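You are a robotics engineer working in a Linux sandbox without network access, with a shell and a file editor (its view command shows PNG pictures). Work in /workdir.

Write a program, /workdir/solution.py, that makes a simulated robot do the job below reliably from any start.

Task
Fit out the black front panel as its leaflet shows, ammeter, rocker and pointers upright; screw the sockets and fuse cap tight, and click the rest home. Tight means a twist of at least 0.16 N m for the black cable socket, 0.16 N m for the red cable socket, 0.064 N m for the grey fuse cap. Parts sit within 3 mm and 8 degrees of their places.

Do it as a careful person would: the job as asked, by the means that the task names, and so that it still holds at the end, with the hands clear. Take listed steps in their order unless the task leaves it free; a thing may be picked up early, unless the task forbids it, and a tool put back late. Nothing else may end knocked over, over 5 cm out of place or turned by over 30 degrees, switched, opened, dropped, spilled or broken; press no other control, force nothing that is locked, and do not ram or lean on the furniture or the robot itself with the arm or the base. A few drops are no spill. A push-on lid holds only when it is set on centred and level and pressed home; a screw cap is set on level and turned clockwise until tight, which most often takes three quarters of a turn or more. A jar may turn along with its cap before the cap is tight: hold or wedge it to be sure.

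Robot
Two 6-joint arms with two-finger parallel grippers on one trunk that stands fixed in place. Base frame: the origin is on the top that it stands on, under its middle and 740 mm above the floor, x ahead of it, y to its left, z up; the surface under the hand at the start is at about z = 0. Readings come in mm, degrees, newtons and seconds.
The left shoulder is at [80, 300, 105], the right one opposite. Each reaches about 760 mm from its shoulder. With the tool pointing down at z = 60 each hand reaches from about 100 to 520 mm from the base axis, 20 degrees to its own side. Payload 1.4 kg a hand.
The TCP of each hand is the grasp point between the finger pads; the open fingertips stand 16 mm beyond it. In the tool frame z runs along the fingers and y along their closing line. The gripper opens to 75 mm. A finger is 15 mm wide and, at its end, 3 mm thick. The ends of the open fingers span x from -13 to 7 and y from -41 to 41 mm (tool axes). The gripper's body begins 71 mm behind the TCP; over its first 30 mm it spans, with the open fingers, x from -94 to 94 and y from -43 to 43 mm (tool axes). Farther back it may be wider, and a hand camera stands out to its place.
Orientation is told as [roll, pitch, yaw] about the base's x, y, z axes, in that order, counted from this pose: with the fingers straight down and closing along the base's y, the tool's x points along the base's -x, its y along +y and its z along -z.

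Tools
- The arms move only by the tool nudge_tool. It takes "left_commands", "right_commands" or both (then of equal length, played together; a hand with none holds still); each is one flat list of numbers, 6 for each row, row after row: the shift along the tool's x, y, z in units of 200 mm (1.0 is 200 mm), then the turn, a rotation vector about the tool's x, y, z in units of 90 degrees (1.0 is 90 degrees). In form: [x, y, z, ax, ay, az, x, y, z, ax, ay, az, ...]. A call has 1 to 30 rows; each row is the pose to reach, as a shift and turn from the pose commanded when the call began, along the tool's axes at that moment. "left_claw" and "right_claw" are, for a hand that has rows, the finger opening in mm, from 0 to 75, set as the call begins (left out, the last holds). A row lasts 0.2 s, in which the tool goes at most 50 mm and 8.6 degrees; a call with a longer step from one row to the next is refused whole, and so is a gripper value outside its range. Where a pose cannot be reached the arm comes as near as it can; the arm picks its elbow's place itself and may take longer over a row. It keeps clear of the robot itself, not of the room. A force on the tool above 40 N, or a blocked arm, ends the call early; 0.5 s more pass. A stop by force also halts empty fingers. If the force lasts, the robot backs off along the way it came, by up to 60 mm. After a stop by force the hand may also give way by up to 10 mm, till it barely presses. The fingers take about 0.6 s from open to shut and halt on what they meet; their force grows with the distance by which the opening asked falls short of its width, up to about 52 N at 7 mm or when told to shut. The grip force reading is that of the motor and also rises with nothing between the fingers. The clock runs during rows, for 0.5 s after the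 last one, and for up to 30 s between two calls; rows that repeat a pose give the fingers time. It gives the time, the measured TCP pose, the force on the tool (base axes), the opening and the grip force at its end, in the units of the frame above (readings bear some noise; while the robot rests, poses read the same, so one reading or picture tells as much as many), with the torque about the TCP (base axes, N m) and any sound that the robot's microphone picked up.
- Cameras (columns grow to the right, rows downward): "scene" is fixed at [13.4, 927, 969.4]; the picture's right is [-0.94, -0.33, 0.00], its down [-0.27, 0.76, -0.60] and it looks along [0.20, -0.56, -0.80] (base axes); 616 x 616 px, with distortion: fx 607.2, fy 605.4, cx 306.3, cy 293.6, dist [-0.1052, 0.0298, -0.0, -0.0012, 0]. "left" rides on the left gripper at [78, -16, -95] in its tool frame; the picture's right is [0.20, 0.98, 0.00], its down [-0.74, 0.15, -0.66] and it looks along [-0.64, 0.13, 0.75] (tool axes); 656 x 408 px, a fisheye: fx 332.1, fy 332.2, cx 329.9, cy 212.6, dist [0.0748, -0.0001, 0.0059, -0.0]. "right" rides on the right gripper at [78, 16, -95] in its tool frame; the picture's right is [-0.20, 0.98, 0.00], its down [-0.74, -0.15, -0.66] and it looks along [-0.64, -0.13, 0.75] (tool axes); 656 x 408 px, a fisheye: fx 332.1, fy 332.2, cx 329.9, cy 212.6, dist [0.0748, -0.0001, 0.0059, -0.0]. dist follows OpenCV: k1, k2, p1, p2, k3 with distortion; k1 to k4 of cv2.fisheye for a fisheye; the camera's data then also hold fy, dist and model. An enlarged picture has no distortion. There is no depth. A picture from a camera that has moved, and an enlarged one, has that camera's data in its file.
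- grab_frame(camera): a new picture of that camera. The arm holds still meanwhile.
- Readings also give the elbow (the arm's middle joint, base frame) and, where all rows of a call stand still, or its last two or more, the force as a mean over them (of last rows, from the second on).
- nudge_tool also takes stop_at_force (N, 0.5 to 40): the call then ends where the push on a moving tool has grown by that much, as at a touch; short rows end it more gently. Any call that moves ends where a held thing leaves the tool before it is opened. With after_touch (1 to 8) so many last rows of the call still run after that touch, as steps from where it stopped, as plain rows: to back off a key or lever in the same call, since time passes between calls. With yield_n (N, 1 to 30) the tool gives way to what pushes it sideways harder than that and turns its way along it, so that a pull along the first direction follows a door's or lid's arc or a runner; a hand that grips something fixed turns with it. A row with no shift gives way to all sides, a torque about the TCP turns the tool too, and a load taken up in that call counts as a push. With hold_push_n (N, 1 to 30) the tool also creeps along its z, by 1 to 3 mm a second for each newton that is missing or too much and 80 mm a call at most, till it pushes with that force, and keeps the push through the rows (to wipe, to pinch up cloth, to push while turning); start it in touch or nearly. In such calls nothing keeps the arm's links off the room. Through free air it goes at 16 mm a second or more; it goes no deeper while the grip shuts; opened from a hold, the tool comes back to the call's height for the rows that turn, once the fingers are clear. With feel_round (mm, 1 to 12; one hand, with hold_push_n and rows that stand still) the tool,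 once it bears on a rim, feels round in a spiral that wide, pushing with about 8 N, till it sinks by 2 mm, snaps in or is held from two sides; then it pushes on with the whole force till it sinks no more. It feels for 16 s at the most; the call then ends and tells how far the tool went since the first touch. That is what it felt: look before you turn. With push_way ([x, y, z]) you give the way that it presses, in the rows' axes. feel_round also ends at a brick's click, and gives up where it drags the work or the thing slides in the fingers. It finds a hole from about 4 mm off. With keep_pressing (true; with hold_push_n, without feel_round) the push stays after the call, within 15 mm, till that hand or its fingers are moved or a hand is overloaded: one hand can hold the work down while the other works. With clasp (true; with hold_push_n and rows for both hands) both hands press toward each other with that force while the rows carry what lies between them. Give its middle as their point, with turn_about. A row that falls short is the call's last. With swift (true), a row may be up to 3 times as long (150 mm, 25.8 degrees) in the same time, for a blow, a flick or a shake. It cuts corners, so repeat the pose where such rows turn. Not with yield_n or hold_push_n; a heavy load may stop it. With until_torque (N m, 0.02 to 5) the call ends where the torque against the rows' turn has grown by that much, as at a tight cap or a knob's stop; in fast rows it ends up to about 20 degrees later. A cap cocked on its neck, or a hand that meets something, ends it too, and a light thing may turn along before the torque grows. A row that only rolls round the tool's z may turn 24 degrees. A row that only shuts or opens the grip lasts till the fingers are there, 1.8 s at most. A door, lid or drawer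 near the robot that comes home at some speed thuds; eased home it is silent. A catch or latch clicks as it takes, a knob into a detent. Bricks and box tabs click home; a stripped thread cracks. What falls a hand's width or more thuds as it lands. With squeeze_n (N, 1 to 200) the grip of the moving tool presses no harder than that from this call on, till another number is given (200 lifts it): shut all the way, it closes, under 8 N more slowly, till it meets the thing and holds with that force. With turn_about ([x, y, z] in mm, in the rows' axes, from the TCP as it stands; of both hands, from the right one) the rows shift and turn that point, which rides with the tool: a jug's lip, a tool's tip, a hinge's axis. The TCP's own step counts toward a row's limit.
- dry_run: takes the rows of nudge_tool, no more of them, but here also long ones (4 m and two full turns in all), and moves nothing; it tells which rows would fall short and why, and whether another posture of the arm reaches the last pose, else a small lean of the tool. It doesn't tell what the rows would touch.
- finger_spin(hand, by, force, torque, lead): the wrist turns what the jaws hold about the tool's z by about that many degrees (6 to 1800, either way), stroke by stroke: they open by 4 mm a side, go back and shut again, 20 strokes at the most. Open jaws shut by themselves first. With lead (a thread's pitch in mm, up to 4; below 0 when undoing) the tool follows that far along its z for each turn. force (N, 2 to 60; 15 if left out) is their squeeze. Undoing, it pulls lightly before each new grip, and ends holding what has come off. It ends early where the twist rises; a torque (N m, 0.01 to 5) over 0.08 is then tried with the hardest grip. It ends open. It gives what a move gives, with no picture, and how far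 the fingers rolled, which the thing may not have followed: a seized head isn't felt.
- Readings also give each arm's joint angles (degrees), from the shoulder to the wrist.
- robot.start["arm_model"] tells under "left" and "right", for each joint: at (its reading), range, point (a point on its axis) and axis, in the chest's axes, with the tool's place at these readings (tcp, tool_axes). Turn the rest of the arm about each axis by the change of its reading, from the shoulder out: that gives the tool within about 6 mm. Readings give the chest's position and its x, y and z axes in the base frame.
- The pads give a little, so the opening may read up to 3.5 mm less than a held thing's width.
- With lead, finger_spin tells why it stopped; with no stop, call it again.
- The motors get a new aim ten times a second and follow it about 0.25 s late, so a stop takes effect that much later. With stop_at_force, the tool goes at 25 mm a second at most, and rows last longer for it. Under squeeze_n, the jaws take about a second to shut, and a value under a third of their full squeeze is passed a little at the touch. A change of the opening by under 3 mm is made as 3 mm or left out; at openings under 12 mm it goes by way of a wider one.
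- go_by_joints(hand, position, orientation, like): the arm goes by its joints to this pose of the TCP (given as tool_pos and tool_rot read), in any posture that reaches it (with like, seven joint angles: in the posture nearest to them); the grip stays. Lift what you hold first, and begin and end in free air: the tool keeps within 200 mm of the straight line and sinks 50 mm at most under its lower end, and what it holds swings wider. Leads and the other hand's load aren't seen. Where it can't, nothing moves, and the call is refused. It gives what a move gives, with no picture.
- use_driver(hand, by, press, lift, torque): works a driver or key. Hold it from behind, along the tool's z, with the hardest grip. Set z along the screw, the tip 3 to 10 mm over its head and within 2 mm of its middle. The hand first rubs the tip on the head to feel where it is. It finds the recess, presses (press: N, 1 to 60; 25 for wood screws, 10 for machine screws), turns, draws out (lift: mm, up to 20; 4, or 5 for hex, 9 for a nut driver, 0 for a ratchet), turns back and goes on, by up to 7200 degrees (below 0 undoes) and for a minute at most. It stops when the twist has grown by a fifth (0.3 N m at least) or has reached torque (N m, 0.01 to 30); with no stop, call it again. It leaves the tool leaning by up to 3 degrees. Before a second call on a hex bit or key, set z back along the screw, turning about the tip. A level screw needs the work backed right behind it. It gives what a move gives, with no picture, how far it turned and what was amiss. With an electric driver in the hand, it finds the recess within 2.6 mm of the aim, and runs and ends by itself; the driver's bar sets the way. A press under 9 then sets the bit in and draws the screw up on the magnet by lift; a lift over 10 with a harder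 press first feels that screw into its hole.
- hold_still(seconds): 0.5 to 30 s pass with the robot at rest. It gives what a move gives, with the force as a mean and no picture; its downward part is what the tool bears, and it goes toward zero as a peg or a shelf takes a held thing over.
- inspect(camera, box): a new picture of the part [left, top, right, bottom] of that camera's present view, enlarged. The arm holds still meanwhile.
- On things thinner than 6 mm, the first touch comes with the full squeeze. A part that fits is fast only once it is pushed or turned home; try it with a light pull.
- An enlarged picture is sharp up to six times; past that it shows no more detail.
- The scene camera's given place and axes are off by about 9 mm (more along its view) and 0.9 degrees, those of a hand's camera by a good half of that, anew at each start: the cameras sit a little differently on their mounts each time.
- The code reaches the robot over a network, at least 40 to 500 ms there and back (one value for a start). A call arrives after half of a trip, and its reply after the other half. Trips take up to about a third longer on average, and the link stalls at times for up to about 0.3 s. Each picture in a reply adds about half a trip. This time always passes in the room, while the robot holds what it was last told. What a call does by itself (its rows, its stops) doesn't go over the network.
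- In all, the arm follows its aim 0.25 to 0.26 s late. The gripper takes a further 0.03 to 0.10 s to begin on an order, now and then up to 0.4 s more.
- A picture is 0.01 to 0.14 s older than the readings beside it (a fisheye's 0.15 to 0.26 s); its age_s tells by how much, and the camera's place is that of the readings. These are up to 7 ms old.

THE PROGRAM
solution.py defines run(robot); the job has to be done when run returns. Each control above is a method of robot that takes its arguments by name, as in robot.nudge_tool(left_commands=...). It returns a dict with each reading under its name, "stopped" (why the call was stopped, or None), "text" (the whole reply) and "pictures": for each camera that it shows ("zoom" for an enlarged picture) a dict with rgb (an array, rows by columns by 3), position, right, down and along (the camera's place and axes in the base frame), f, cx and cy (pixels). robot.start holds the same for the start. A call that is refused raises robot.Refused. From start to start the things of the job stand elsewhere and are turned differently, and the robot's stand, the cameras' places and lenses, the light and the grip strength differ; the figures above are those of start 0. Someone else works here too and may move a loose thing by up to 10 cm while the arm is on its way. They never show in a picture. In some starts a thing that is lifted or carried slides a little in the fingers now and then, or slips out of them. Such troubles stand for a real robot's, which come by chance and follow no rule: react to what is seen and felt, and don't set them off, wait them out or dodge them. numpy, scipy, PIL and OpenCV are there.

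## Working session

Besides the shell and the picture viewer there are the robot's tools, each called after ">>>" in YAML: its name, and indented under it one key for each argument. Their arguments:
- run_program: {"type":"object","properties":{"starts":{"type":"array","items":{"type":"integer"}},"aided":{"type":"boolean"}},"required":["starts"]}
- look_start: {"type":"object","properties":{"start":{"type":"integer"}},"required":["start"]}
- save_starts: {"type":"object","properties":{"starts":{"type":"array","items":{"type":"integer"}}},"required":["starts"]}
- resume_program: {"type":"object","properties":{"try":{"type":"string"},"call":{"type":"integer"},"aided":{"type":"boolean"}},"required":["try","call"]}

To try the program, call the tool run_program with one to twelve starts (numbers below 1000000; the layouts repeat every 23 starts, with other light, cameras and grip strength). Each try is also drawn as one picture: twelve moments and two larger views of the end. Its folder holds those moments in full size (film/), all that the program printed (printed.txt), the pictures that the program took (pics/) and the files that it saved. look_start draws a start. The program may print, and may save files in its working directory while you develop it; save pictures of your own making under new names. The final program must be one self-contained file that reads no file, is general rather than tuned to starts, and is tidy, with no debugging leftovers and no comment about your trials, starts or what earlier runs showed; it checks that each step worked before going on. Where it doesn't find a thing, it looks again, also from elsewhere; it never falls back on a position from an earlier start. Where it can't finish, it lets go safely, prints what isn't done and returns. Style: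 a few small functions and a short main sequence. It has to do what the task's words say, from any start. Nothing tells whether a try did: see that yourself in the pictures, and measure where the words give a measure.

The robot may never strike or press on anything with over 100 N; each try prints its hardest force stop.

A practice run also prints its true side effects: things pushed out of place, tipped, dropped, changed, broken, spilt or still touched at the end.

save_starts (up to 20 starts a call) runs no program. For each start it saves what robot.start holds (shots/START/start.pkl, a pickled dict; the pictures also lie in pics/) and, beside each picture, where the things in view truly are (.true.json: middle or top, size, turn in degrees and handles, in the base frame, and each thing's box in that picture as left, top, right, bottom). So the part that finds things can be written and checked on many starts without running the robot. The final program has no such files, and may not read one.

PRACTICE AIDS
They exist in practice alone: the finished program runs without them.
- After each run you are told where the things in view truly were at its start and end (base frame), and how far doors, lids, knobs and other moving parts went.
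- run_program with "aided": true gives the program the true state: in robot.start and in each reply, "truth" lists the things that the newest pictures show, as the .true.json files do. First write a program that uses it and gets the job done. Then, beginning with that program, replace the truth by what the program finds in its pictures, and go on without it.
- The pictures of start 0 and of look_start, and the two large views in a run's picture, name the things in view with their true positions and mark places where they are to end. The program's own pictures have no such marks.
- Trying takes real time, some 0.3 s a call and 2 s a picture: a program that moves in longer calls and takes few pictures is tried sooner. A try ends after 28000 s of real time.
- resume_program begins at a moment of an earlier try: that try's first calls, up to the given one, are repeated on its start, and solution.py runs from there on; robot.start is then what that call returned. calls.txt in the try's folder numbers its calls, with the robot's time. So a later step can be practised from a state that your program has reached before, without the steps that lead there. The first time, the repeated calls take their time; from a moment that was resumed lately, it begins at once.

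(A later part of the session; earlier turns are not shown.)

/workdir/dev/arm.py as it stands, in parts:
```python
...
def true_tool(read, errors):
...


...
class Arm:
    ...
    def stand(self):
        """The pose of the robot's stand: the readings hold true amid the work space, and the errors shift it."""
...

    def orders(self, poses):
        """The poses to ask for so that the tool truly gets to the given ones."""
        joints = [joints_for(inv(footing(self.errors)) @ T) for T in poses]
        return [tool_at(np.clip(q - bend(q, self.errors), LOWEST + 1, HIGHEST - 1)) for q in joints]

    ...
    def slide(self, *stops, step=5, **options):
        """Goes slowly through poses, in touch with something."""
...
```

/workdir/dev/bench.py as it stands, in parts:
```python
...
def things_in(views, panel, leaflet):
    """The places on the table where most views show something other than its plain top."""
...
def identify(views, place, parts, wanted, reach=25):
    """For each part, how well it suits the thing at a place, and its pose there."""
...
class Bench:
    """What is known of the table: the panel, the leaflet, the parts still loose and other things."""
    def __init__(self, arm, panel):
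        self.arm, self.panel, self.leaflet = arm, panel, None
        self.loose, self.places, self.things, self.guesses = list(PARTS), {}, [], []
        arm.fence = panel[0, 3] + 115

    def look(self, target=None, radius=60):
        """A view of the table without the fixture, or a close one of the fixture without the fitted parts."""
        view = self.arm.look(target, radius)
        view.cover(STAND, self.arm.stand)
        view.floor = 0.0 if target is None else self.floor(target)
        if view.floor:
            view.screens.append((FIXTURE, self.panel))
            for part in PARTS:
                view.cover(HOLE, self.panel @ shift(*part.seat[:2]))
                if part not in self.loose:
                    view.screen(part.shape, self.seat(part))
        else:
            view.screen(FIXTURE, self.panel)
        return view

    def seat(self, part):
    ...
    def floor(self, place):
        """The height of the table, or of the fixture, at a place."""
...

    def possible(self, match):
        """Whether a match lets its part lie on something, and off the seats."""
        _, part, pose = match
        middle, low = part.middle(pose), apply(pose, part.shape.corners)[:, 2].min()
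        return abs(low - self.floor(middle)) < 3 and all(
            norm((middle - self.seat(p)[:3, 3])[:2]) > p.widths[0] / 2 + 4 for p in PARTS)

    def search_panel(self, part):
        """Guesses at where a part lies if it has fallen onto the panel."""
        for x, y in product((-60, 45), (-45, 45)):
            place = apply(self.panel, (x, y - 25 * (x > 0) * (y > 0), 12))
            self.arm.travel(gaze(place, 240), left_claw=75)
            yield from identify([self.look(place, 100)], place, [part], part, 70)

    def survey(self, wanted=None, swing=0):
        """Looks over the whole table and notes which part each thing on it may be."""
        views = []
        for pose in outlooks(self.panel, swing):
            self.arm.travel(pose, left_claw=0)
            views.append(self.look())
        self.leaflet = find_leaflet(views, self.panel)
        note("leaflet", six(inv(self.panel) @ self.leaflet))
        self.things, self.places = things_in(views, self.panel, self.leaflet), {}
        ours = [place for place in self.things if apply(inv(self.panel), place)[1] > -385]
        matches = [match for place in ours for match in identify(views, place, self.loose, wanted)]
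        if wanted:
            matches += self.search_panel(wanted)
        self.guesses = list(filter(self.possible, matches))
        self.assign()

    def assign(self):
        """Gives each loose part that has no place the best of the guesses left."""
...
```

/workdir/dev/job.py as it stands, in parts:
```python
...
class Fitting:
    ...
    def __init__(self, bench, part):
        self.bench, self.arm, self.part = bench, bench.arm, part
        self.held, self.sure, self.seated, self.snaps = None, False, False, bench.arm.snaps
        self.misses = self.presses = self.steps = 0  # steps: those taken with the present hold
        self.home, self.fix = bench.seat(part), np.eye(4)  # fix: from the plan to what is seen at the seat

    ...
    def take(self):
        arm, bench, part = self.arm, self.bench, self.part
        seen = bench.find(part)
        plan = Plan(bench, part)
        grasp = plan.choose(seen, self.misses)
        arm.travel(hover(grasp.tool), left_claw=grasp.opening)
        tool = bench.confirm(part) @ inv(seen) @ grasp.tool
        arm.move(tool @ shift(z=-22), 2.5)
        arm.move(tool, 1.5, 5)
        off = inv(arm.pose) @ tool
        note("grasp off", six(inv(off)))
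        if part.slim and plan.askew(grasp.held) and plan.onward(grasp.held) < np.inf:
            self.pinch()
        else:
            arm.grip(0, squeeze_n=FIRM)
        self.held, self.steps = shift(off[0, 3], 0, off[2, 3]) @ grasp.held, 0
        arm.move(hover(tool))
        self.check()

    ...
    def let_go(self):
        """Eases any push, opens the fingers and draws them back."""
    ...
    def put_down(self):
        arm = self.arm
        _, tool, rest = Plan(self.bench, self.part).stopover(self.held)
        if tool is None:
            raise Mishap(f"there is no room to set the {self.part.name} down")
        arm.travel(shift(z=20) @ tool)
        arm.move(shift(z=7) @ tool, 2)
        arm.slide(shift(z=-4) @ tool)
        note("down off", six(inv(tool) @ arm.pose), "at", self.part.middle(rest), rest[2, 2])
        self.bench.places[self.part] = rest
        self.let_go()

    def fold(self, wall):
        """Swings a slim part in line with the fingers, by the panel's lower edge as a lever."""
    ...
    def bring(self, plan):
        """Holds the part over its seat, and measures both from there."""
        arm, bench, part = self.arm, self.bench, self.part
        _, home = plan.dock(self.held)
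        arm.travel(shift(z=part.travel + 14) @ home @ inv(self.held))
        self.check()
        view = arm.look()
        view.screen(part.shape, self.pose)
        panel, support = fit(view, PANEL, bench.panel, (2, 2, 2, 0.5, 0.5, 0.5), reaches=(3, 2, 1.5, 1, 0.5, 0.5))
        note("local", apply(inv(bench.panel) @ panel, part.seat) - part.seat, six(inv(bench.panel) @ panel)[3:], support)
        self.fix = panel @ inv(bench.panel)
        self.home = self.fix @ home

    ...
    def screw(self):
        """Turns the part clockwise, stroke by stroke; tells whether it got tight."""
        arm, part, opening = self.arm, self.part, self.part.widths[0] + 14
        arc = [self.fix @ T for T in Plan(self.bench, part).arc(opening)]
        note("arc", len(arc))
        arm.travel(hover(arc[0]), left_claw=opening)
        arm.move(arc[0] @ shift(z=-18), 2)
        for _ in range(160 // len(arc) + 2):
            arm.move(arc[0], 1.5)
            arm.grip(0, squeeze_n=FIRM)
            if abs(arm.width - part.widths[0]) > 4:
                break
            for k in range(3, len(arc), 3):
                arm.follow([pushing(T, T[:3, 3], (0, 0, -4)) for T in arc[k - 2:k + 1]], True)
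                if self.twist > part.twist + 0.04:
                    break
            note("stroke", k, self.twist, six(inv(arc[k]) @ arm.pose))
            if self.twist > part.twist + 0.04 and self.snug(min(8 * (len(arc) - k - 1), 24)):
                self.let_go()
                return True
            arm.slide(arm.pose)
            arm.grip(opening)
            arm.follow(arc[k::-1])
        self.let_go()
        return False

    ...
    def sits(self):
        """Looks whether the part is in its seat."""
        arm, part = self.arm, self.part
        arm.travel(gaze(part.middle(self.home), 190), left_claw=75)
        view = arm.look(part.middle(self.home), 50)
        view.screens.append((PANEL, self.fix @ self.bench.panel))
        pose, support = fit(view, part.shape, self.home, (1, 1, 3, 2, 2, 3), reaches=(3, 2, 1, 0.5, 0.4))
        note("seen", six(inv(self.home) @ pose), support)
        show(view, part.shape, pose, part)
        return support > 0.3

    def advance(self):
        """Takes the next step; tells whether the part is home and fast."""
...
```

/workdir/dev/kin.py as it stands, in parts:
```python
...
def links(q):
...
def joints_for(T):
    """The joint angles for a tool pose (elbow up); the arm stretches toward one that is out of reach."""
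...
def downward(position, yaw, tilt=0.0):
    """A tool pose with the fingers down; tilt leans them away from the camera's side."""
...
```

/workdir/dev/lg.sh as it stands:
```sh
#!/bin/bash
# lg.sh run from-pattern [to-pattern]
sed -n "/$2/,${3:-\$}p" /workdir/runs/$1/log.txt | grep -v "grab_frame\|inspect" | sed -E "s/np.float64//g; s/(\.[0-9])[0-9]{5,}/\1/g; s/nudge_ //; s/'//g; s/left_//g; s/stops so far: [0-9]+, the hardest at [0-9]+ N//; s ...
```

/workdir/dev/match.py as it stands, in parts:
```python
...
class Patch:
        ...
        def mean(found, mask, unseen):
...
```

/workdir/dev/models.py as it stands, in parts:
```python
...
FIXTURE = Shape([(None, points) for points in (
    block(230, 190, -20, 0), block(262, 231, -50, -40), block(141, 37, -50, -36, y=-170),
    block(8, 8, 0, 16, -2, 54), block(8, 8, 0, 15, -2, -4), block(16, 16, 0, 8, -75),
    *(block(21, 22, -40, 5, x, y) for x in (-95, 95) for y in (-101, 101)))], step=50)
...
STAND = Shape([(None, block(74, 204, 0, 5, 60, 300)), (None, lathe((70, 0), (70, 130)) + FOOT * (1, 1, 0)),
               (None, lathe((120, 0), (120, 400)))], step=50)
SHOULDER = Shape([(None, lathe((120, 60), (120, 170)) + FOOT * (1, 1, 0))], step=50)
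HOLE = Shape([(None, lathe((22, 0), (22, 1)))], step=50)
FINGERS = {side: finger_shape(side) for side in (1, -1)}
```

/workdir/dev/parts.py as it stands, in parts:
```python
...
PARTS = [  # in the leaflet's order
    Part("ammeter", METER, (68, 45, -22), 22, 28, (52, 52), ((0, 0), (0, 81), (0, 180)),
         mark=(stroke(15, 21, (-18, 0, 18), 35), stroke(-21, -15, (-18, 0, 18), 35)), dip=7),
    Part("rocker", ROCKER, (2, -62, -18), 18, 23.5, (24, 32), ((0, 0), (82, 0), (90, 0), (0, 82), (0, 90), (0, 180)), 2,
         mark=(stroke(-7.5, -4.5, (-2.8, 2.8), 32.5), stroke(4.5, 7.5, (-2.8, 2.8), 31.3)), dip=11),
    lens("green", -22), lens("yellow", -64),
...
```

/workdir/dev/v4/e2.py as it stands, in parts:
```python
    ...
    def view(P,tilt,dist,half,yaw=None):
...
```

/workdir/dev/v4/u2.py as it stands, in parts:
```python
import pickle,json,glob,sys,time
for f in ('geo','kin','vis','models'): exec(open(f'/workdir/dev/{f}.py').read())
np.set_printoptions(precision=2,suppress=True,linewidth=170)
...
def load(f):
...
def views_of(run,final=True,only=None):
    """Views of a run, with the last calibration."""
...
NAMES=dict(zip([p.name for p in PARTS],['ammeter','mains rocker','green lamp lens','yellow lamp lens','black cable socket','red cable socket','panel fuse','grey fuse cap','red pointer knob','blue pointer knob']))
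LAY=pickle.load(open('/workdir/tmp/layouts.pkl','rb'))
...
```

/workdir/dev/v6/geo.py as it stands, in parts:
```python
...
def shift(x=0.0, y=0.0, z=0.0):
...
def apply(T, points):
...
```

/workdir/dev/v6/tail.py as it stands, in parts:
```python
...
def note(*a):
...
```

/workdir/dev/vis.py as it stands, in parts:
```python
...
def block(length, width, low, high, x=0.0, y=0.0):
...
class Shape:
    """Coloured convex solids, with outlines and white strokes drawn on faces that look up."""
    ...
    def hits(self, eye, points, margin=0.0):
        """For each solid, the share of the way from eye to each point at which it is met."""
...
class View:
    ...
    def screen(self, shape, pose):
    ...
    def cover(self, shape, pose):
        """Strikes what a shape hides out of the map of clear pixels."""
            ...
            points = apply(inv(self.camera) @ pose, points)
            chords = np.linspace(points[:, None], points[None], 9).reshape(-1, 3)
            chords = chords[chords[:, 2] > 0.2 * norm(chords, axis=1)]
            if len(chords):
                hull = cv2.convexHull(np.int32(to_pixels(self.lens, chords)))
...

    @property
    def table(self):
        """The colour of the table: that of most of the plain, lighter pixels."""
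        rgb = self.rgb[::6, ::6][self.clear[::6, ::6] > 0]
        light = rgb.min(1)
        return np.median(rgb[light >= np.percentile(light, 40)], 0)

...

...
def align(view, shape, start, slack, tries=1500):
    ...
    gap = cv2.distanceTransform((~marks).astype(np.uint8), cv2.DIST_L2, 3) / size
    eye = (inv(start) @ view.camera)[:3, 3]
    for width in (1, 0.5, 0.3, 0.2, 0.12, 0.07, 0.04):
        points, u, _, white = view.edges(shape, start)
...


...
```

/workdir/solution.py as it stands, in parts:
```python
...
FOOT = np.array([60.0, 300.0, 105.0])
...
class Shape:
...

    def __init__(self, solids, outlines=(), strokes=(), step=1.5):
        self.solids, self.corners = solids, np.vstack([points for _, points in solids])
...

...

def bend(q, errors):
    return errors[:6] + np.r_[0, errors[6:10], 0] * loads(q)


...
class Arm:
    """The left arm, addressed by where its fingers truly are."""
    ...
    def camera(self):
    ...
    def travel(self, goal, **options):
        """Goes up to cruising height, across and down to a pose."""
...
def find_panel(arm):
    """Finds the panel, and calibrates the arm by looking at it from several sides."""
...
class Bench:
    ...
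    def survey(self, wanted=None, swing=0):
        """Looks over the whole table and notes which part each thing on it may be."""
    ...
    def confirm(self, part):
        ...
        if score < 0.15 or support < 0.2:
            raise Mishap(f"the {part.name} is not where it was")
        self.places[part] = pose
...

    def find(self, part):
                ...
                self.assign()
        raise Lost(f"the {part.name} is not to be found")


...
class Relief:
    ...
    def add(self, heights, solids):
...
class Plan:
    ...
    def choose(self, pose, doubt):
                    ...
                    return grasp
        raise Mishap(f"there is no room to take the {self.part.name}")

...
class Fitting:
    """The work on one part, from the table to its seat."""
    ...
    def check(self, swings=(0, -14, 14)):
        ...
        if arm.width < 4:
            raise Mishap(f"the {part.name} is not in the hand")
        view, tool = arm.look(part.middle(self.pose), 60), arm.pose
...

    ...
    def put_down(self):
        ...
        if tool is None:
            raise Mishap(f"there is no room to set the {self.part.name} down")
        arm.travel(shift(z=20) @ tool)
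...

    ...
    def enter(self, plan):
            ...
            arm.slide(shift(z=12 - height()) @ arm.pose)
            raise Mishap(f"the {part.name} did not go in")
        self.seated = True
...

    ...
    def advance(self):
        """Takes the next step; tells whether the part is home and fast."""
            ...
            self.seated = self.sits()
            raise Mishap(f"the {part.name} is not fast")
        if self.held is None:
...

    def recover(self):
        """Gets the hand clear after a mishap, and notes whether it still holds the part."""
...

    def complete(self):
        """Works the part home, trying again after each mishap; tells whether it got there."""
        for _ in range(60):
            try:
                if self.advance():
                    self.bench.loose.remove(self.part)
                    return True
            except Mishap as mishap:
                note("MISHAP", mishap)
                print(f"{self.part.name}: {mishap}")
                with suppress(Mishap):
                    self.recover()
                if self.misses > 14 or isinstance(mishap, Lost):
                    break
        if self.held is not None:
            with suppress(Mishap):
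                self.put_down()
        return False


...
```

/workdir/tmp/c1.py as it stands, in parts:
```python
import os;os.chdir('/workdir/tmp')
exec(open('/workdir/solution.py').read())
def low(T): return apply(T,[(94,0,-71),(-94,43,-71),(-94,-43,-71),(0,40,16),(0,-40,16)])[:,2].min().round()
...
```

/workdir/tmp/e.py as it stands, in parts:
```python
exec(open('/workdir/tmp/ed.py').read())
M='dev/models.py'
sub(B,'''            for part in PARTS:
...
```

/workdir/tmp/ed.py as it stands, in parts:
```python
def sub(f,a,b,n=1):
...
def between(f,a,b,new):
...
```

```bash
cd /workdir; cat > tmp/q4.py <<'E'
import glob,re,collections
S=collections.defaultdict(list)
for f in sorted(glob.glob('runs/02[5-9]_*/log.txt')):
    part=None;tot=0;last=None
    for l in open(f):
        l=re.sub(r'^\[ *\d+\] ','',l)
        if l.startswith('====='): part=l[6:].strip();tot=0;last=None;mx=0
        elif l.startswith('stroke'): tot+=8*(int(l.split()[1])+0); last=float(l.split()[2])
        elif l.startswith('snug'): last=float(l.split()[2])
        elif l.startswith('DONE') and tot: S[part].append((tot,last,f.split('/')[1]))
for p,v in S.items():
    v.sort();print(p,len(v),'turn',[x[0] for x in v]);print('   low',v[:3]);print('   twist',min(x[1] for x in v),max(x[1] for x in v))
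E
python3 tmp/q4.py; python3 - <<'E'
import pickle
c=pickle.load(open('/workdir/runs/029_start18/calls.pkl','rb'))
for n,name,k,r in c[-1:]:
    print(r['text'][:1500]); 
E
cat tmp/ed.py; ls runs/029_start6; cat runs/029_start6/printed.txt
```

```text
clock: 1620.9
left_tool_pos: [306.1, 291.3, 175.5]
left_tool_rot: [-1.3, -0.1, 3.7]
left_ft_force: [1.6, 0.0, 1.5]
left_torque: [-0.03, -0.03, 0.03]
left_width: 74.5
left_grip_force: 0.0
left_joint angles: [0.5, 4.7, 0.0, 88.2, 87.0, 88.7, 4.1]
left_elbow: [102.1, 300.0, 368.0]
right_tool_pos: [397.9, -296.4, 129.2]
right_tool_rot: [0.2, 0.7, -0.1]
right_ft_force: [-0.3, 0.8, 0.0]
right_torque: [0.0, -0.04, -0.01]
right_width: 75.0
right_grip_force: 0.1
right_joint angles: [0.4, 25.5, 0.0, 72.4, 82.8, 89.8, 0.5]
right_elbow: [194.1, -298.8, 342.9]
left joints allow a turn about the tool's z of: [130.0, -120.0]
chest position: [0.0, -0.2, 104.9]
chest axes: [[1.0, 0.0, 0.0], [0.0, 1.0, 0.0], [0.0, 0.0, 1.0]]
def sub(f,a,b,n=1):
    s=open(f).read(); assert a in s,(f,a[:50]); open(f,'w').write(s.replace(a,b,n))
def between(f,a,b,new):
    s=open(f).read(); i=s.index(a); j=s.index(b,i) if b else len(s); open(f,'w').write(s[:i]+new+s[j:])
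A,B,P,J,V='dev/arm.py dev/bench.py dev/plan.py dev/job.py dev/vis.py'.split()
calls.pkl
calls.txt
film
film.png
log.txt
pics
printed.txt
recs.pkl
s036_ammeter.png
s038_ammeter.png
s043_ammeter.png
s045_ammeter.png
s066_ammeter.png
s068_rocker.png
s071_rocker.png
s078_rocker.png
s087_rocker.png
s089_rocker.png
s094_rocker.png
s105_rocker.png
s109_rocker.png
s114_rocker.png
s117_rocker.png
s139_rocker.png
s142_greenlens.png
s147_greenlens.png
s153_greenlens.png
s162_greenlens.png
s164_greenlens.png
s184_yellowlens.png
s186_yellowlens.png
s194_yellowlens.png
s203_yellowlens.png
s206_yellowlens.png
s226_blacksocket.png
s229_blacksocket.png
s234_blacksocket.png
s237_blacksocket.png
s312_redsocket.png
s314_redsocket.png
s319_redsocket.png
s321_redsocket.png
s418_fuse.png
s421_fuse.png
s429_fuse.png
s431_fuse.png
s453_fuse.png
s455_fusecap.png
s458_fusecap.png
s467_fusecap.png
s469_fusecap.png
s479_fusecap.png
s539_redknob.png
s541_redknob.png
s548_redknob.png
s550_redknob.png
s562_redknob.png
s573_redknob.png
s584_redknob.png
s604_redknob.png
s606_redknob.png
s612_redknob.png
s614_redknob.png
s632_redknob.png
s635_blueknob.png
s640_blueknob.png
s645_blueknob.png
s647_blueknob.png
s665_blueknob.png
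solution.py
state034.pkl
state066.pkl
state139.pkl
state181.pkl
state223.pkl
state309.pkl
state416.pkl
state453.pkl
state537.pkl
state632.pkl
fuse cap: the fuse cap did not go in
red knob: the red knob did not go in
red knob: the red knob did not go in
red knob: the red knob did not go in
red knob: the red knob did not go inTraceback (most recent call last):
  File "/workdir/tmp/q4.py", line 8, in <module>
    elif l.startswith('stroke'): tot+=8*(int(l.split()[1])+0); last=float(l.split()[2])
                                                                    ~~~~~^^^^^^^^^^^^^^
ValueError: could not convert string to float: 'True'
```

```bash
cd /workdir; sed -i 's/02\[5-9\]/02[7-9]/; s/last=float(l.split()\[2\])$/last=float(l.split()[2]) if l.split()[2][-1].isdigit() else 0/' tmp/q4.py; python3 tmp/q4.py; cat runs/02[89]_*/printed.txt | tr -d '\r' | sort | uniq -c | sort -rn | head -40; ls runs | cut -c1-3 | uniq -c | tail -8
```

```text
black socket 24 turn [720, 720, 720, 720, 720, 720, 720, 720, 720, 720, 720, 720, 720, 720, 720, 720, 720, 720, 720, 720, 720, 720, 720, 744]
   low [(720, 0.42, '027_start17'), (720, 0.43, '027_start16'), (720, 0.44, '027_start10')]
   twist 0.42 0.63
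red socket 24 turn [24, 720, 720, 720, 720, 720, 720, 720, 720, 720, 720, 720, 720, 720, 720, 720, 720, 720, 720, 720, 744, 744, 744, 1440]
   low [(24, 0.8, '029_start13'), (720, 0.42, '027_start16'), (720, 0.43, '027_start0')]
   twist 0.42 0.8
fuse cap 20 turn [504, 528, 528, 528, 528, 528, 528, 528, 528, 528, 528, 528, 528, 528, 552, 552, 552, 552, 552, 552]
   low [(504, 0.3, '029_start22'), (528, 0.27, '027_start1'), (528, 0.27, '029_start3')]
   twist 0.27 0.44
     55 fuse cap: the fuse cap is not in the hand
     25 rocker: the rocker is not where it was
     14 yellow lens: there is no room to take the yellow lens
     14 red knob: there is no room to take the red knob
     12 fuse: there is no room to take the fuse
     10 yellow lens: the yellow lens did not go in
     10 rocker: the rocker is not in the hand
      7 fuse: the fuse is not in the hand
      6 fuse: the fuse is not where it was
      4 red knob: the red knob did not go in
      4 green lens: the green lens did not go in
      4 fuse: the fuse did not go in
      3 yellow lens: the yellow lens is not where it was
      3 red knob: the red knob is not to be found
      2 yellow lens: the hand is held up
      2 green lens: the green lens is not to be found
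      2 fuse: the fuse is not to be found
      2 fuse cap: the fuse cap is not where it was
      2 blue knob: the blue knob is not where it was
      2 blue knob: the blue knob is not in the hand
      2 blue knob: the blue knob did not go in
      2 black socket: the hand is held up
      1 yellow lens: the yellow lens is not in the hand
      1 rocker: there is no room to take the rocker
      1 rocker: the rocker is not to be found
      1 rocker: the rocker is not fast
      1 red knob: the red knob is not where it was
      1 red knob: the red knob is not in the hand
      1 green lens: the green lens is not fast
      1 fuse cap: the fuse cap did not go in
      1 black socket: the black socket is not where it was
      1 ammeter: stopped in row 4 (left hand): the held thing left the tool; the commanded pose is now the measured one
     10 022
      4 023
      6 024
      6 025
     12 026
     12 027
      8 028
     12 029
```

```bash
cd /workdir; A=1 dev/ls.sh 029_start6 "===== red knob" "/===== blue knob/" | cut -c1-5000
```

```text
 ===== red knob | red knob 0.63 red knob 0.35 red  | at [67 264 -37] low 1.44 t 1.0 y -0.27 0.41 | plan 6.0 5.3 lean 15.0 tilt 15.2 pad [0. -0. 11.] open 44.6 direct | shows 1.0 | confirm [0.2 1.4 0.8] [0.3 0.0 1.8] 0.6 0.49 | grasp off [0.1 -0.1 0.3 0.0 0.1 -0.0] | in hand [-2.83 -2.06 2.21 -1.39 1.29 -0.49] 0.44 lean 16.89 pad [2.61 1.86 8.55] | in hand [0.23 0.26 0.23 2.18 -1.82 -2.48] 0.56 lean 14.06 pad [2.56 2.02 8.17] | local [0.2 -0.3 0.1] [0.1 0.1 -0.0] 0.81 | above 0 [-1.3 -0.3 8.0 0.0 -8.8 0.0] | dipped 0 [-0.1 0.6 2.5 -0.1 -9.8 0.0] | wiggled 0 [5.0 0.8 2.0 -0.3 -0.6 -0.2] | sunk 0 [3.8 2.0 2.1 -0.0 -1.1 -0.0] | eased 0 [0.9 -0.5 2.7 -0.4 -0.4 0.] | MISHAP the red knob did not go in | in hand [-0.05 -0.12 0.13 -0.08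 -0.1 -0.62] 0.54 lean 14.05 pad [2.6 2.15 8.04] | local [-0.4 0.9 0.1] [0.1 0.0 0.1] 0.82 | above 150 [1.2 -0.1 8.2 4.6 7.7 0.2] | dipped 150 [1.8 -0.0 2.2 4.6 7.7 0.2] | wiggled 150 [-0.3 1.4 1.8 0.2 -0.3 -0.0] | sunk 150 [0.7 0.0 1.6 0.2 0.0 0.0] | eased 150 [0.6 -0.0 2.1 0.1 0.1 -0.0] | MISHAP the red knob did not go in | in hand [0.01 -0.13 0.04 -0.34 -0.26 -0.51] 0.55 lean 14.14 pad [2.61 2.26 8.] | local [-0.6 0.6 0.1] [0.1 0.0 0.1] 0.81 | above 270 [-0.6 0.8 8.7 -9.0 0.0 0.1] | dipped 270 [1.1 1.9 2.0 -8.8 -0.4 0.1] | wiggled 270 [1.3 -0.5 1.6 0.4 -0.5 -0.4] | sunk 270 [0.6 1.1 1.6 0.3 -0.5 -0.6] | eased 270 [0.4 1.0 2.2 0.1 -0.2 -0.4] | MISHAP the red knob did not go in | in hand [0.03 -0. -0. -0.08 -0.15 -0.17] 0.56 lean 14.1 pad [2.59 2.26 8.] | local [0.0 -0.0 0.0] [0.1 0.0 -0.0] 0.81 | above 60 [-1.1 -1.6 8.6 7.9 -4.1 -0.3] | dipped 60 [1.2 -0.2 3.0 8.4 -5.1 0.1] | wiggled 60 [4.8 4.3 2.1 0.7 -0.6 0.0] | sunk 60 [4.0 3.7 2.0 0.9 -1.1 0.3] | eased 60 [2.7 2.7 2.7 0.8 -0.7 0.3] | MISHAP the red knob did not go in | down off [-1.6 0.5 -8.2 0.3 0.0 -0.0] at [262.7 121.4 10.7] 1.0 | red knob 0.59 red knob 0.32 red  | at [-100 -286 -38] low 0.61 t 1.0 y -56.81 0.46 | plan 3.8 2.5 lean 0.0 tilt 0.8 pad [0. 0. 11.] open 44.6 direct | shows 1.0 | confirm [0.5 2.1 0.4] [0.0 -0.2 0.3] 0.6 0.42 | grasp off [0.5 -0.4 0.7 -0.1 0.2 -0.1] | in hand [0.96 0.73 3.03 0.11 -1.13 -0.8] 0.56 lean -1.14 pad [-1.3 -0.73 7.23] | in hand [-0.08 -0.01 0.13 0.05 0.08 0.24] 0.58 lean -1.06 pad [-1.24 -0.71 7.1] | local [-0.2 0.3 -0.0] [0.1 -0.0 -0.0] 0.81 | above 180 [1.1 -0.3 9.2 0.1 8.9 -0.1] | dipped 180 [1.2 0.2 2. 0.1 8.9 -0.1] | wiggled 180 [-2.4 -0.4 -8.5 -0.4 0.9 -0.4] | sunk 180 [-0.1 -0.4 -10.4 -0.2 0.5 -0.1] | eased 180 [-0.6 0.0 -9.4 -0.2 0.5 -0.1] | touch [0.3 0.0 -0.2 0.3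 0. 0.0] | #628!heard: snap | pressed 20 [-1.7 0.6 3.7 -0.2 -0.4 -0.3] | DONE red knob 4 | seen [-0.05 -0.14 1.34 0.45 -0.36 0.41] 0.49 | 
#631 ===== blue knob
```

```bash
cd /workdir; cat > tmp/q5.py <<'E'
import glob,re,collections,sys
import numpy as np
np.set_printoptions(precision=1,suppress=True,linewidth=200)
S=collections.defaultdict(list)
def vec(l): return np.array(l[l.index('[')+1:l.index(']')].split(),float)
for f in sorted(glob.glob(f'runs/{sys.argv[1]}_*/log.txt')):
    part=None;L=[re.sub(r'^\[ *\d+\] ','',l) for l in open(f)];L=[l for l in L if not l.startswith('#') ]
    for i,l in enumerate(L):
        if l.startswith('====='): part=l[6:].strip()
        elif l.startswith('in hand'): lean=float(l.split('lean')[1].split()[0])
        elif l.startswith('above'): ab=vec(l)
        elif l.startswith('dipped'): d=vec(l)
        elif l.startswith('wiggled'): w=vec(l)
        elif l.startswith('eased'):
            S[part].append((not L[i+1].startswith('MISHAP'),int(l.split()[1]),vec(l),d,w,lean,f.split('/')[1]))
for p,v in S.items():
    ok=[x for x in v if x[0]];E=np.array([x[2] for x in ok])
    print(p,len(ok),'/',len(v),'eased',E.mean(0)[:3],E.std(0)[:3],'dipped z',np.mean([x[3][2] for x in ok]).round(1))
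for p in sys.argv[2:]:
    for x in sorted(S[p],key=lambda x:(x[1],x[0])): print(int(x[0]),x[1],'dip',x[3][:3],'wig',x[4][:3],'eased',x[2][:3],x[2][5],round(x[5]),x[6])
E
python3 tmp/q5.py "02[6-9]" "red knob"
```

```text
ammeter 36 / 36 eased [ -0.2   0.1 -19.6] [0.5 0.7 0.8] dipped z 1.1
rocker 32 / 32 eased [ -0.2   1.2 -16.9] [0.6 1.1 1.2] dipped z -0.4
yellow lens 33 / 51 eased [  0.5   0.  -12.4] [1.  0.7 0.4] dipped z -1.7
black socket 34 / 34 eased [ -0.2   0.4 -12.1] [1.3 1.2 0.5] dipped z -2.1
red socket 34 / 34 eased [  0.2  -0.1 -11.8] [1.  1.1 0.5] dipped z -1.9
fuse 31 / 36 eased [ -0.5   0.2 -23.4] [0.9 0.9 1.2] dipped z -0.9
fuse cap 30 / 35 eased [  0.2   0.2 -12.6] [1.4 1.1 1.3] dipped z -2.6
red knob 30 / 45 eased [-0.3  0.1 -9.4] [0.5 0.6 0.6] dipped z 0.5
blue knob 34 / 39 eased [ -0.1  -0.4 -10.6] [0.4 0.8 0.5] dipped z -0.4
green lens 29 / 33 eased [  0.8   0.1 -12.3] [1.  0.8 0.8] dipped z -2.1
0 0 dip [0.5 1.2 3.1] wig [3.6 1.9 2.6] eased [ 0.  -0.6  3.2] -0.42 -1 026_start20
0 0 dip [-0.2 -0.2  2.8] wig [ 2.8 -1.5  2.2] eased [ 1.4 -0.4  2.5] -0.23 -1 027_start14
0 0 dip [0.4 1.2 2.8] wig [3.4 1.8 2.4] eased [2.  2.1 2.7] -0.21 -1 027_start16
0 0 dip [-1.2 -1.2  3.2] wig [ 2.4 -1.7  2.6] eased [-0.  -0.9  3.9] -0.08 0 027_start3
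0 0 dip [-0.6  0.   2.8] wig [ 2.  -0.9  2.4] eased [ 0.2 -0.4  3.1] 0.19 15 027_start6
0 0 dip [-0.1  0.6  2.6] wig [5.  0.8 2.1] eased [ 0.9 -0.5  2.7] 0.0 14 029_start6
1 0 dip [-1.3  0.1 -3.5] wig [ 0.5 -0.9 -9.1] eased [-0.4  0.1 -9.5] -0.06 -1 026_start1
1 0 dip [0.1 0.5 1.3] wig [ 2.4 -0.8 -5.7] eased [ 0.2 -0.  -9.4] -0.04 14 026_start11
1 0 dip [-0.9  1.1 -3.3] wig [ 0.4 -0.5 -9.5] eased [-0.8  0.5 -9.4] -0.29 0 026_start12
1 0 dip [-0.6 -0.6  2.3] wig [ 1.  -2.3 -5.3] eased [ 0.1 -1.  -8.5] 0.11 -2 026_start13
1 0 dip [-0.1 -0.1  3. ] wig [ 0.3  0.3 -4.2] eased [-0.8  0.7 -8.7] 0.04 -1 026_start19
1 0 dip [-0.6  0.9  0.9] wig [ 0.4 -0.8 -9.3] eased [ -0.6   0.2 -10.5] 0.05 -3 026_start2
1 0 dip [0.3 0.1 2.4] wig [ 0.4  1.1 -2.2] eased [-0.2  1.1 -9.1] 0.28 -1 026_start21
1 0 dip [-1.5  0.3  1.7] wig [ 1.1  0.4 -5.9] eased [  0.1   0.5 -10.2] -0.13 1 026_start4
1 0 dip [-0.1  0.4  3.6] wig [ 0.6  1.1 -4.3] eased [-0.4  0.8 -8.4] -0.56 -1 026_start8
1 0 dip [-1.4 -1.1  2.5] wig [ 1.2 -0.1 -6.4] eased [-0.1  0.2 -9.2] 0.01 7 027_start0
1 0 dip [-1.1 -0.3 -3.6] wig [ 0.9 -1.6 -9.4] eased [-0.2 -0.3 -9.6] -0.33 -1 027_start1
1 0 dip [-0.   0.7 -1.2] wig [ 0.9 -0.5 -8.9] eased [ 0.5  0.1 -8.6] -0.17 -3 027_start10
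1 0 dip [-1.   0.7 -0. ] wig [ 0.   0.4 -6.6] eased [-1.   0.8 -9.5] -0.34 0 027_start15
1 0 dip [ 0.   0.8 -0.5] wig [ 1.1  0.3 -8.4] eased [ 1.   0.  -9.2] -0.34 -1 027_start17
1 0 dip [-1.1 -0.  -1.5] wig [ 0.1 -0.9 -8.9] eased [-0.2 -0.1 -9.2] -0.31 15 027_start5
1 0 dip [0.7 0.8 3.3] wig [ 0.3 -0.7 -4. ] eased [-0.7  0.2 -9.3] -0.0 9 027_start7
1 0 dip [-0.6 -0.5  2.2] wig [-0.2 -0.6 -5.6] eased [-1.3 -0.1 -9.7] 0.03 0 027_start9
1 0 dip [-0.8  1.3 -2. ] wig [ 1.  -0.5 -9.2] eased [-0.   0.4 -9.5] 0.03 -1 029_start0
1 0 dip [0.3 1.6 2.8] wig [ 0.9 -0.9 -1.6] eased [ 0.  -0.3 -9.2] -0.4 0 029_start1
1 0 dip [-0.5  0.4  2.3] wig [ 0.4 -0.  -4.1] eased [-0.6  1.4 -9.6] 0.01 10 029_start18
1 0 dip [-0.   0.9 -1.8] wig [  1.7  -1.  -10.8] eased [  0.2   1.  -10.4] -0.32 0 029_start22
1 0 dip [-1.4  0.2 -1.8] wig [-0.2 -0.2 -8.9] eased [-0.8  0.7 -9.2] 0.2 9 029_start7
0 60 dip [ 0.9 -0.4  3.2] wig [2.5 3.4 2.4] eased [0.9 1.3 3.1] -0.28 15 027_start6
0 60 dip [ 1.3 -0.3  3.1] wig [4.9 4.4 2.2] eased [2.8 2.8 2.8] 0.34 14 029_start6
1 60 dip [0.4 0.4 2.9] wig [-0.9  1.8 -6.5] eased [-0.6  0.5 -9.7] -0.16 -1 026_start20
0 120 dip [2.2 0.2 3.4] wig [-1.6  4.8  2.7] eased [-0.4  0.9  3.7] -0.0 -1 027_start16
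1 120 dip [ 1.2 -0.4  2.8] wig [-2.8  0.4 -6.7] eased [-1.2 -1.4 -9. ] -0.1 -1 027_start14
1 120 dip [ 0.2 -0.5 -3.2] wig [ -1.1   1.8 -10.3] eased [ -0.1  -0.2 -10.3] -0.08 0 027_start3
1 120 dip [ 0.6 -0.6  0.5] wig [-1.3  0.8 -9.1] eased [ 0.1 -0.8 -9.8] 0.16 5 029_start13
1 120 dip [-0.2 -1.  -3.7] wig [ -1.8   0.9 -10.3] eased [ -0.7  -0.7 -10.6] 0.22 0 029_start2
0 150 dip [2.3 0.5 2. ] wig [0.5 1.4 2.1] eased [1.2 0.  2.4] 0.09 -1 026_start20
0 150 dip [ 1.5 -0.2  2.9] wig [-0.6  1.4  2.5] eased [-0.5 -0.9  3.2] -0.21 15 027_start6
0 150 dip [ 1.8 -0.   2.2] wig [-0.3  1.5  1.8] eased [ 0.7 -0.1  2.2] -0.07 14 029_start6
1 180 dip [1.9 0.2 2.1] wig [-2.7  0.  -8.4] eased [-0.6 -0.2 -9.2] 0.21 -2 027_start6
1 180 dip [1.2 0.3 2. ] wig [-2.5 -0.4 -8.5] eased [-0.7  0.  -9.4] -0.13 -1 029_start6
0 270 dip [1.9 1.3 2.3] wig [ 1.3 -1.4  1.9] eased [1.4 0.2 2.7] -0.08 -1 026_start20
0 270 dip [0.1 1.  2.4] wig [ 0.  -1.2  2.2] eased [-0.3  0.5  2.7] -0.19 15 027_start6
0 270 dip [1.2 1.9 2. ] wig [ 1.4 -0.6  1.7] eased [0.4 1.  2.2] -0.47 14 029_start6
1 270 dip [0.4 1.8 2.5] wig [-0.3 -2.6 -6.7] eased [ 0.1 -0.2 -8.9] -0.19 -1 027_start16
```

```bash
cd /workdir; mkdir -p dev/v7 && cp dev/{geo,kin,vis,models,parts,match,arm,panel,bench,plan,job,main,tail}.py dev/v7/; grep -l CRASH runs/02[5-9]_*/log.txt | head; python3 - <<'E'
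exec(open('tmp/ed.py').read())
sub('dev/models.py','''HOLE = Shape(''','''UPPER_ARM = Shape([(None, block(66, 66, 0, 264))], step=50)
HOLE = Shape(''')
sub(A,'''    def orders(self, poses):''','''    @property
    def upper_arm(self):
        return self.stand @ links(joints_for(self.read))[1]

    def orders(self, poses):''')
sub(B,'''        view.cover(STAND, self.arm.stand)
''','''        view.cover(STAND, self.arm.stand)
        view.cover(UPPER_ARM, self.arm.upper_arm)
''')
sub(B,'''self.loose, self.places, self.things, self.guesses = list(PARTS), {}, [], []
''','''self.loose, self.places, self.things, self.guesses = list(PARTS), {}, [], []
        self.blanks = []  # places on the fixture where the fingers have shut on nothing
''')
between(B,'    def possible(self, match):','    def search_panel','''    def possible(self, match):
        """Whether a match lets its part lie on something, off the seats and the blank places."""
        _, part, pose = match
        middle, low = part.middle(pose), apply(pose, part.shape.corners)[:, 2].min()
        barred = [(self.seat(p)[:3, 3], p.widths[0] / 2 + 4) for p in PARTS] + [(place, 15) for place in self.blanks]
        return abs(low - self.floor(middle)) < 3 and all(norm((middle - place)[:2]) > gap for place, gap in barred)

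''')
sub(B,'''        if wanted:
            matches''','''        if swing:
            matches''')
sub(B,'''"""Looks over the whole table and notes which part each thing on it may be."""''','''"""Looks over the whole table and notes which part each thing on it may be.

        With a swing it looks from other angles, and for the wanted part on the panel too."""''')
sub(J,'''        self.held, self.steps = shift(off''','''        if arm.width < 4 and bench.floor(part.middle(seen)):
            bench.blanks.append(part.middle(seen))
        self.held, self.steps = shift(off''')
sub(J,'''self.misses = self.presses = self.steps = 0 ''','''self.misses = self.presses = self.turned = self.steps = 0 ''')
sub(J,'''"""Turns the part clockwise, stroke by stroke; tells whether it got tight."""''','''"""Turns the part clockwise, stroke by stroke; tells whether it ran down its thread and got tight."""''')
sub(J,'''            note("stroke", k,''','''            self.turned += 8 * k
            note("stroke", k,''')
sub(J,'''                self.let_go()
                return True
            arm.slide(arm.pose)''','''                self.let_go()
                return self.turned > 180
            arm.slide(arm.pose)''')
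E
grep -n "table" dev/vis.py; python3 -c "import numpy; print(numpy.__version__)"
```

```text
runs/026_start0/log.txt
runs/026_start10/log.txt
112:    def table(self):
113:        """The colour of the table: that of most of the plain, lighter pixels."""
2.3.5
```

```bash
cd /workdir; grep -h CRASH runs/026_start{0,10}/log.txt | sed 's/.*\(.\{200\}\)$/\1/' | head -3; cat > tmp/q6.py <<'E'
import sys; A=sys.argv[1:]; sys.argv=['x']
exec(open('/workdir/dev/u2.py').read())
def note(*a): pass
class FA: pass
for d in sorted(sum((glob.glob(f'runs/{a}') for a in A),[])):
    run=d.split('/')[1]
    recs=pickle.load(open(f'runs/{run}/recs.pkl','rb'))
    sf=sorted(glob.glob(f'runs/{run}/state*.pkl'))[0];n=int(sf[-7:-4]);st=pickle.load(open(sf,'rb'))
    P=st['panel'];E=st['errors']
    middle=downward((350,300,60),0);stand=shift(*(true_tool(middle,E)-middle)[:2,3])
    ns=[r['n'] for r in recs if r['n']<=n][-9:]
    V=views_of(run,final=False,only=ns)
    for v in V:
        rec=[x for x in recs if x['n']==v.n][0]
        v.cover(STAND,stand); v.screen(FIXTURE,P); v.cover(UPPER_ARM,stand@links(joints_for(rec['read']))[1])
    b=Bench(FA(),P);b.leaflet=st['leaflet'];b.things=things_in(V,P,b.leaflet)
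    ours=[p for p in b.things if apply(inv(P),p)[1]>-385]
    b.guesses=list(filter(b.possible,[m for p in ours for m in identify(V,p,b.loose,None)]));b.assign()
    lay=LAY[int(run.split('start')[1])%23];out=[]
    for k,p in enumerate(PARTS):
        t=lay[NAMES[p.name]];t=np.array(t['centre'] if isinstance(t,dict) else t)[:2]+stand[:2,3]
        new=norm(p.middle(b.places[p])[:2]-t) if p in b.places else 999
        old=norm(p.middle(st['places'][k])[:2]-t) if k in st['places'] else 999
        if max(new,old)>20: out.append(f'{p.name} old {old:.0f} new {new:.0f} at {t.round()}')
    # measure views hidden by the mask
    hid=[]
    for r in recs:
        if 'dist' in r['lens']: continue
        eye=r['camera'][:3,3];z=r['camera'][:3,2];tgt=eye+z*(-(eye[2]-12)/z[2])
        U=inv(stand@links(joints_for(r['read']))[1])
        if z[2]<0 and UPPER_ARM.hits(apply(U,eye),apply(U,tgt[None]),8).min()<1: hid.append(r['n'])
    print(run,out,'masked close views',hid,flush=True)
E
(python3 tmp/q6.py "029_*" "028_*" > tmp/q6a.txt 2>&1 &) ; timeout 570 python3 tmp/q6.py "027_*" "026_*" > tmp/q6b.txt 2>&1; cat tmp/q6a.txt tmp/q6b.txt
```

```text
ool_at, np.linspace(start, end, int(abs(end - start).max() / 5) + 2))                                                   ~~~^^^^^^^^^^^^^^^^^^^^^^^^^^^^ ValueError: cannot convert float NaN to integer 
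ool_at, np.linspace(start, end, int(abs(end - start).max() / 5) + 2))                                                   ~~~^^^^^^^^^^^^^^^^^^^^^^^^^^^^ ValueError: cannot convert float NaN to integer 
ool_at, np.linspace(start, end, int(abs(end - start).max() / 5) + 2))                                                   ~~~^^^^^^^^^^^^^^^^^^^^^^^^^^^^ ValueError: cannot convert float NaN to integer 
Traceback (most recent call last):
  File "/workdir/tmp/q6.py", line 7, in <module>
    recs=pickle.load(open(f'runs/{run}/recs.pkl','rb'))
                     ~~~~^^^^^^^^^^^^^^^^^^^^^^^^^^^^^
FileNotFoundError: [Errno 2] No such file or directory: 'runs/028_start0/recs.pkl'
026_start0 [] masked close views []
Traceback (most recent call last):
  File "/workdir/tmp/q6.py", line 21, in <module>
    t=lay[NAMES[p.name]];t=np.array(t['centre'] if isinstance(t,dict) else t)[:2]+stand[:2,3]
      ~~~^^^^^^^^^^^^^^^
KeyError: 'red cable socket'
```

```bash
cd /workdir; python3 - <<'E'
exec(open('tmp/ed.py').read())
sub('tmp/q6.py',"    recs=pickle","    if not glob.glob(d+'/recs.pkl') or not glob.glob(d+'/state*.pkl'): continue\n    recs=pickle")
sub('tmp/q6.py',"        t=lay[NAMES","        if NAMES[p.name] not in lay:\n            if p not in b.places or k not in st['places'] or norm(p.middle(b.places[p])-p.middle(st['places'][k]))>10: out.append(p.name+'?')\n            continue\n        t=lay[NAMES")
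E
(python3 tmp/q6.py "029_*" "028_*" > tmp/q6a.txt 2>&1 &) ; timeout 570 python3 tmp/q6.py "027_*" "026_*" > tmp/q6b.txt 2>&1; cat tmp/q6a.txt tmp/q6b.txt
```

```text
029_start0 [] masked close views [108, 114]
029_start1 [] masked close views []
029_start11 [] masked close views []
029_start13 [] masked close views []
029_start18 ['fuse cap old 999 new 3 at [118. 431.]'] masked close views []
029_start2 [] masked close views []
029_start22 [] masked close views []
029_start3 [] masked close views [363]
029_start4 [] masked close views []
029_start6 [] masked close views []
029_start7 [] masked close views []
029_start8 [] masked close views []
026_start0 [] masked close views []
026_start1 [] masked close views []
026_start10 [] masked close views []
026_start11 [] masked close views []
026_start12 [] masked close views []
026_start13 [] masked close views []
026_start19 [] masked close views []
026_start2 [] masked close views []
026_start20 [] masked close views []
026_start21 [] masked close views []
026_start4 [] masked close views []
026_start8 [] masked close views []
027_start0 [] masked close views []
027_start1 [] masked close views []
027_start10 [] masked close views []
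027_start14 [] masked close views []
027_start15 [] masked close views []
027_start16 [] masked close views []
027_start17 ['blue knob old 999 new 1 at [124. 382.]'] masked close views []
027_start3 [] masked close views []
027_start5 [] masked close views []
027_start6 [] masked close views []
027_start7 [] masked close views []
027_start9 [] masked close views []
```

```bash
cd /workdir; cat > dev/head.py <<'E'
"""Fits out the front panel with the left arm and its hand camera.

The arm's errors are calibrated on the panel, and the parts are found by matching their shapes.
Each part is then taken, measured in the fingers, regripped if it lies askew, set into its seat,
and pressed till it clicks or screwed till it is tight.
"""
E
cat > dev/main.py <<'E'
# ---------------------------------------------------------------- the job


def run(robot):
    arm, left = Arm(robot), PARTS
    try:
        bench = Bench(arm, find_panel(arm))
        bench.survey()
        left = bench.loose
        while left and Fitting(bench, left[0]).complete():
            pass
    except FAULTS as fault:
        print(f"Stopped: {fault}")
    with suppress(*FAULTS):
        arm.travel(downward(FOOT + (240, 0, 70), 0), left_claw=75)
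    print("Not fitted: " + ", ".join(part.name for part in left) if left else "The panel is fitted out.")
E
python3 - <<'E'
exec(open('tmp/ed.py').read())
sub(A,'''def bend(q, errors):''','''FAULTS = Mishap, ValueError, cv2.error  # the last two: a picture from which nothing can be reckoned


def bend(q, errors):''')
between(J,'    def complete(self):',None,'''    def complete(self):
        """Works the part home, trying again after each mishap; tells whether it got there."""
        for _ in range(60):
            try:
                if self.advance():
                    self.bench.loose.remove(self.part)
                    return True
            except FAULTS as fault:
                note("MISHAP", fault)
                print(f"Setback with the {self.part.name}: {fault}")
                with suppress(*FAULTS):
                    self.recover()
                if self.misses > 14 or isinstance(fault, Lost):
                    break
        if self.held is not None:
            with suppress(*FAULTS):
                self.put_down()
        return False
''')
import re
for f in (B,P,J):
    s=open(f).read()
    s=s.replace('f"the {part.name} is not where it was"','"it is not where it was"').replace('f"the {part.name} is not to be found"','"it is not to be found"')
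    s=s.replace('f"the {part.name} is not in the hand"','"it is not in the hand"').replace('f"there is no room to set the {self.part.name} down"','"there is no room to set it down"')
    s=s.replace('f"the {part.name} did not go in"','"it did not go in"').replace('f"the {part.name} is not fast"','"it is not fast"').replace('f"there is no room to take the {self.part.name}"','"there is no room to take it"')
    open(f,'w').write(s)
E
cat > dev/final.py <<'E'
import re,ast,builtins
src=open('/workdir/dev/head.py').read()+'\n'+'\n\n'.join(open(f'/workdir/dev/{f}.py').read().strip('\n')+'\n' for f in 'geo kin vis models parts match arm panel bench plan job main'.split())
src=re.sub(r'(?m)^ *(note|show)\(.*\n','',src)
src=re.sub(r'\n{4,}','\n\n\n',src)
open('/workdir/solution.py','w').write(src)
tree=ast.parse(src)
loads=[n.id for n in ast.walk(tree) if isinstance(n,ast.Name) and isinstance(n.ctx,ast.Load)]
attrs=[n.attr for n in ast.walk(tree) if isinstance(n,ast.Attribute) and isinstance(n.ctx,ast.Load)]
defined=set(dir(builtins))
for n in ast.walk(tree):
    if isinstance(n,(ast.Import,ast.ImportFrom)):
        for a in n.names:
            defined.add(a.asname or a.name)
            if (a.asname or a.name) not in loads: print('unused import',a.name)
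    if isinstance(n,(ast.FunctionDef,ast.ClassDef)):
        defined.add(n.name)
        if n.name not in loads+attrs and n.name not in('run','__init__'): print('unused def',n.name)
    if isinstance(n,ast.Name) and isinstance(n.ctx,ast.Store): defined.add(n.id)
    if isinstance(n,ast.arg): defined.add(n.arg)
    if isinstance(n,ast.ExceptHandler): defined.add(n.name)
    if isinstance(n,ast.Attribute) and isinstance(n.ctx,ast.Store) and n.attr not in attrs: print('unused attr',n.attr)
    if isinstance(n,ast.FunctionDef):
        L={m.id for m in ast.walk(n) if isinstance(m,ast.Name) and isinstance(m.ctx,ast.Load)}
        S={m.id for m in ast.walk(n) if isinstance(m,ast.Name) and isinstance(m.ctx,ast.Store)}|{a.arg for a in n.args.args}
        if S-L-{'_','self'}: print('unused in',n.name,S-L-{'_','self'})
        if n.end_lineno-n.lineno>30: print('long',n.name,n.end_lineno-n.lineno)
for n in tree.body:
    if isinstance(n,ast.Assign):
        for m in ast.walk(n.targets[0]):
            if isinstance(m,ast.Name) and m.id not in loads: print('unused global',m.id)
print('undefined',set(loads)-defined)
for i,l in enumerate(src.split('\n'),1):
    if len(l)>120: print('wide',i,len(l),l[:60])
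print(len(src.split('\n')),'lines')
E
python3 dev/final.py; grep -n "Mishap(\|Lost(" solution.py
```

```text
unused in align {'eye'}
unused in bring {'support'}
long enter 31
unused in sits {'pose'}
undefined set()
1689 lines
612:class Mishap(Exception):
616:class Lost(Mishap):
729:                raise Mishap(refusal) from refusal
733:                raise Mishap(stop)
756:                raise Mishap("the hand is held up")
852:        raise Lost("the panel is not to be found")
1085:            raise Mishap("it is not where it was")
1098:        raise Lost("it is not to be found")
1371:        raise Mishap("there is no room to take it")
1457:            raise Mishap("it is not in the hand")
1484:            raise Mishap("there is no room to set it down")
1549:            raise Mishap("it did not go in")
1625:            raise Mishap("it is not fast")
```

```bash
cd /workdir; grep -h "^\[ *[0-9]*\] local" runs/02[6-9]_*/log.txt | awk '{print $NF}' | sort -n | awk '{a[NR]=$1} END{print NR, a[1],a[2],a[3],a[5],a[10],a[int(NR/2)]}'; grep -h "^\[ *[0-9]*\] seen" runs/02[6-9]_*/log.txt | sed 's/^\[ *[0-9]*\] seen//; s/[][]/ /g' | awk '{print sqrt($1*$1+$2*$2), $NF}' | sort -rn | head -5
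python3 - <<'E'
exec(open('tmp/ed.py').read())
sub(V,'''    eye = (inv(start) @ view.camera)[:3, 3]
''','')
sub(J,'''        self.fix = panel @ inv(bench.panel)
''','''        if support > 0.4:
            self.fix = panel @ inv(bench.panel)
''')
sub(J,'''        return support > 0.3

''','''        return support > 0.3 and norm((pose - self.home)[:2, 3]) < 3

''')
E
python3 dev/final.py; cat dev/ls.sh >/dev/null
```

```text
376 0.5 0.55 0.59 0.6 0.61 0.81
2.18826 0.41
2.07966 0.45
2.03002 0.54
1.97365 0.4
1.89842 0.48
long enter 31
undefined set()
1689 lines
```

```bash
cd /workdir; python3 -c "
import solution; print(len(solution.PARTS))"; ls runs | sed 's/.*start//' | sort -n | uniq | tr '\n' ' '; ls shots 2>/dev/null | sort -n | tr '\n' ' '; cp solution.py dev/v7/final_a.py; sed -n 1,24p solution.py
```

```text
10
0 1 2 3 4 5 6 7 8 9 10 11 12 13 14 15 16 17 18 19 20 21 22 29 30 0 1 2 3 4 5 6 7 8 9 10 11 12 13 14 15 16 17 18 19 20 21 22 23 24 25 26 27 28 29 30 31 32 33 34 35 36 37 38 39 """Fits out the front panel with the left arm and its hand camera.

The arm's errors are calibrated on the panel, and the parts are found by matching their shapes.
Each part is then taken, measured in the fingers, regripped if it lies askew, set into its seat,
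and pressed till it clicks or screwed till it is tight.
"""

import re
from contextlib import suppress
from dataclasses import dataclass
from itertools import groupby, product

import cv2
import numpy as np
from numpy.linalg import inv, norm
from scipy.ndimage import gaussian_filter1d, grey_opening
from scipy.optimize import least_squares
from scipy.spatial import ConvexHull
from scipy.spatial.transform import Rotation

# ---------------------------------------------------------------- poses (4x4, mm, degrees)


def shift(x=0.0, y=0.0, z=0.0):
```

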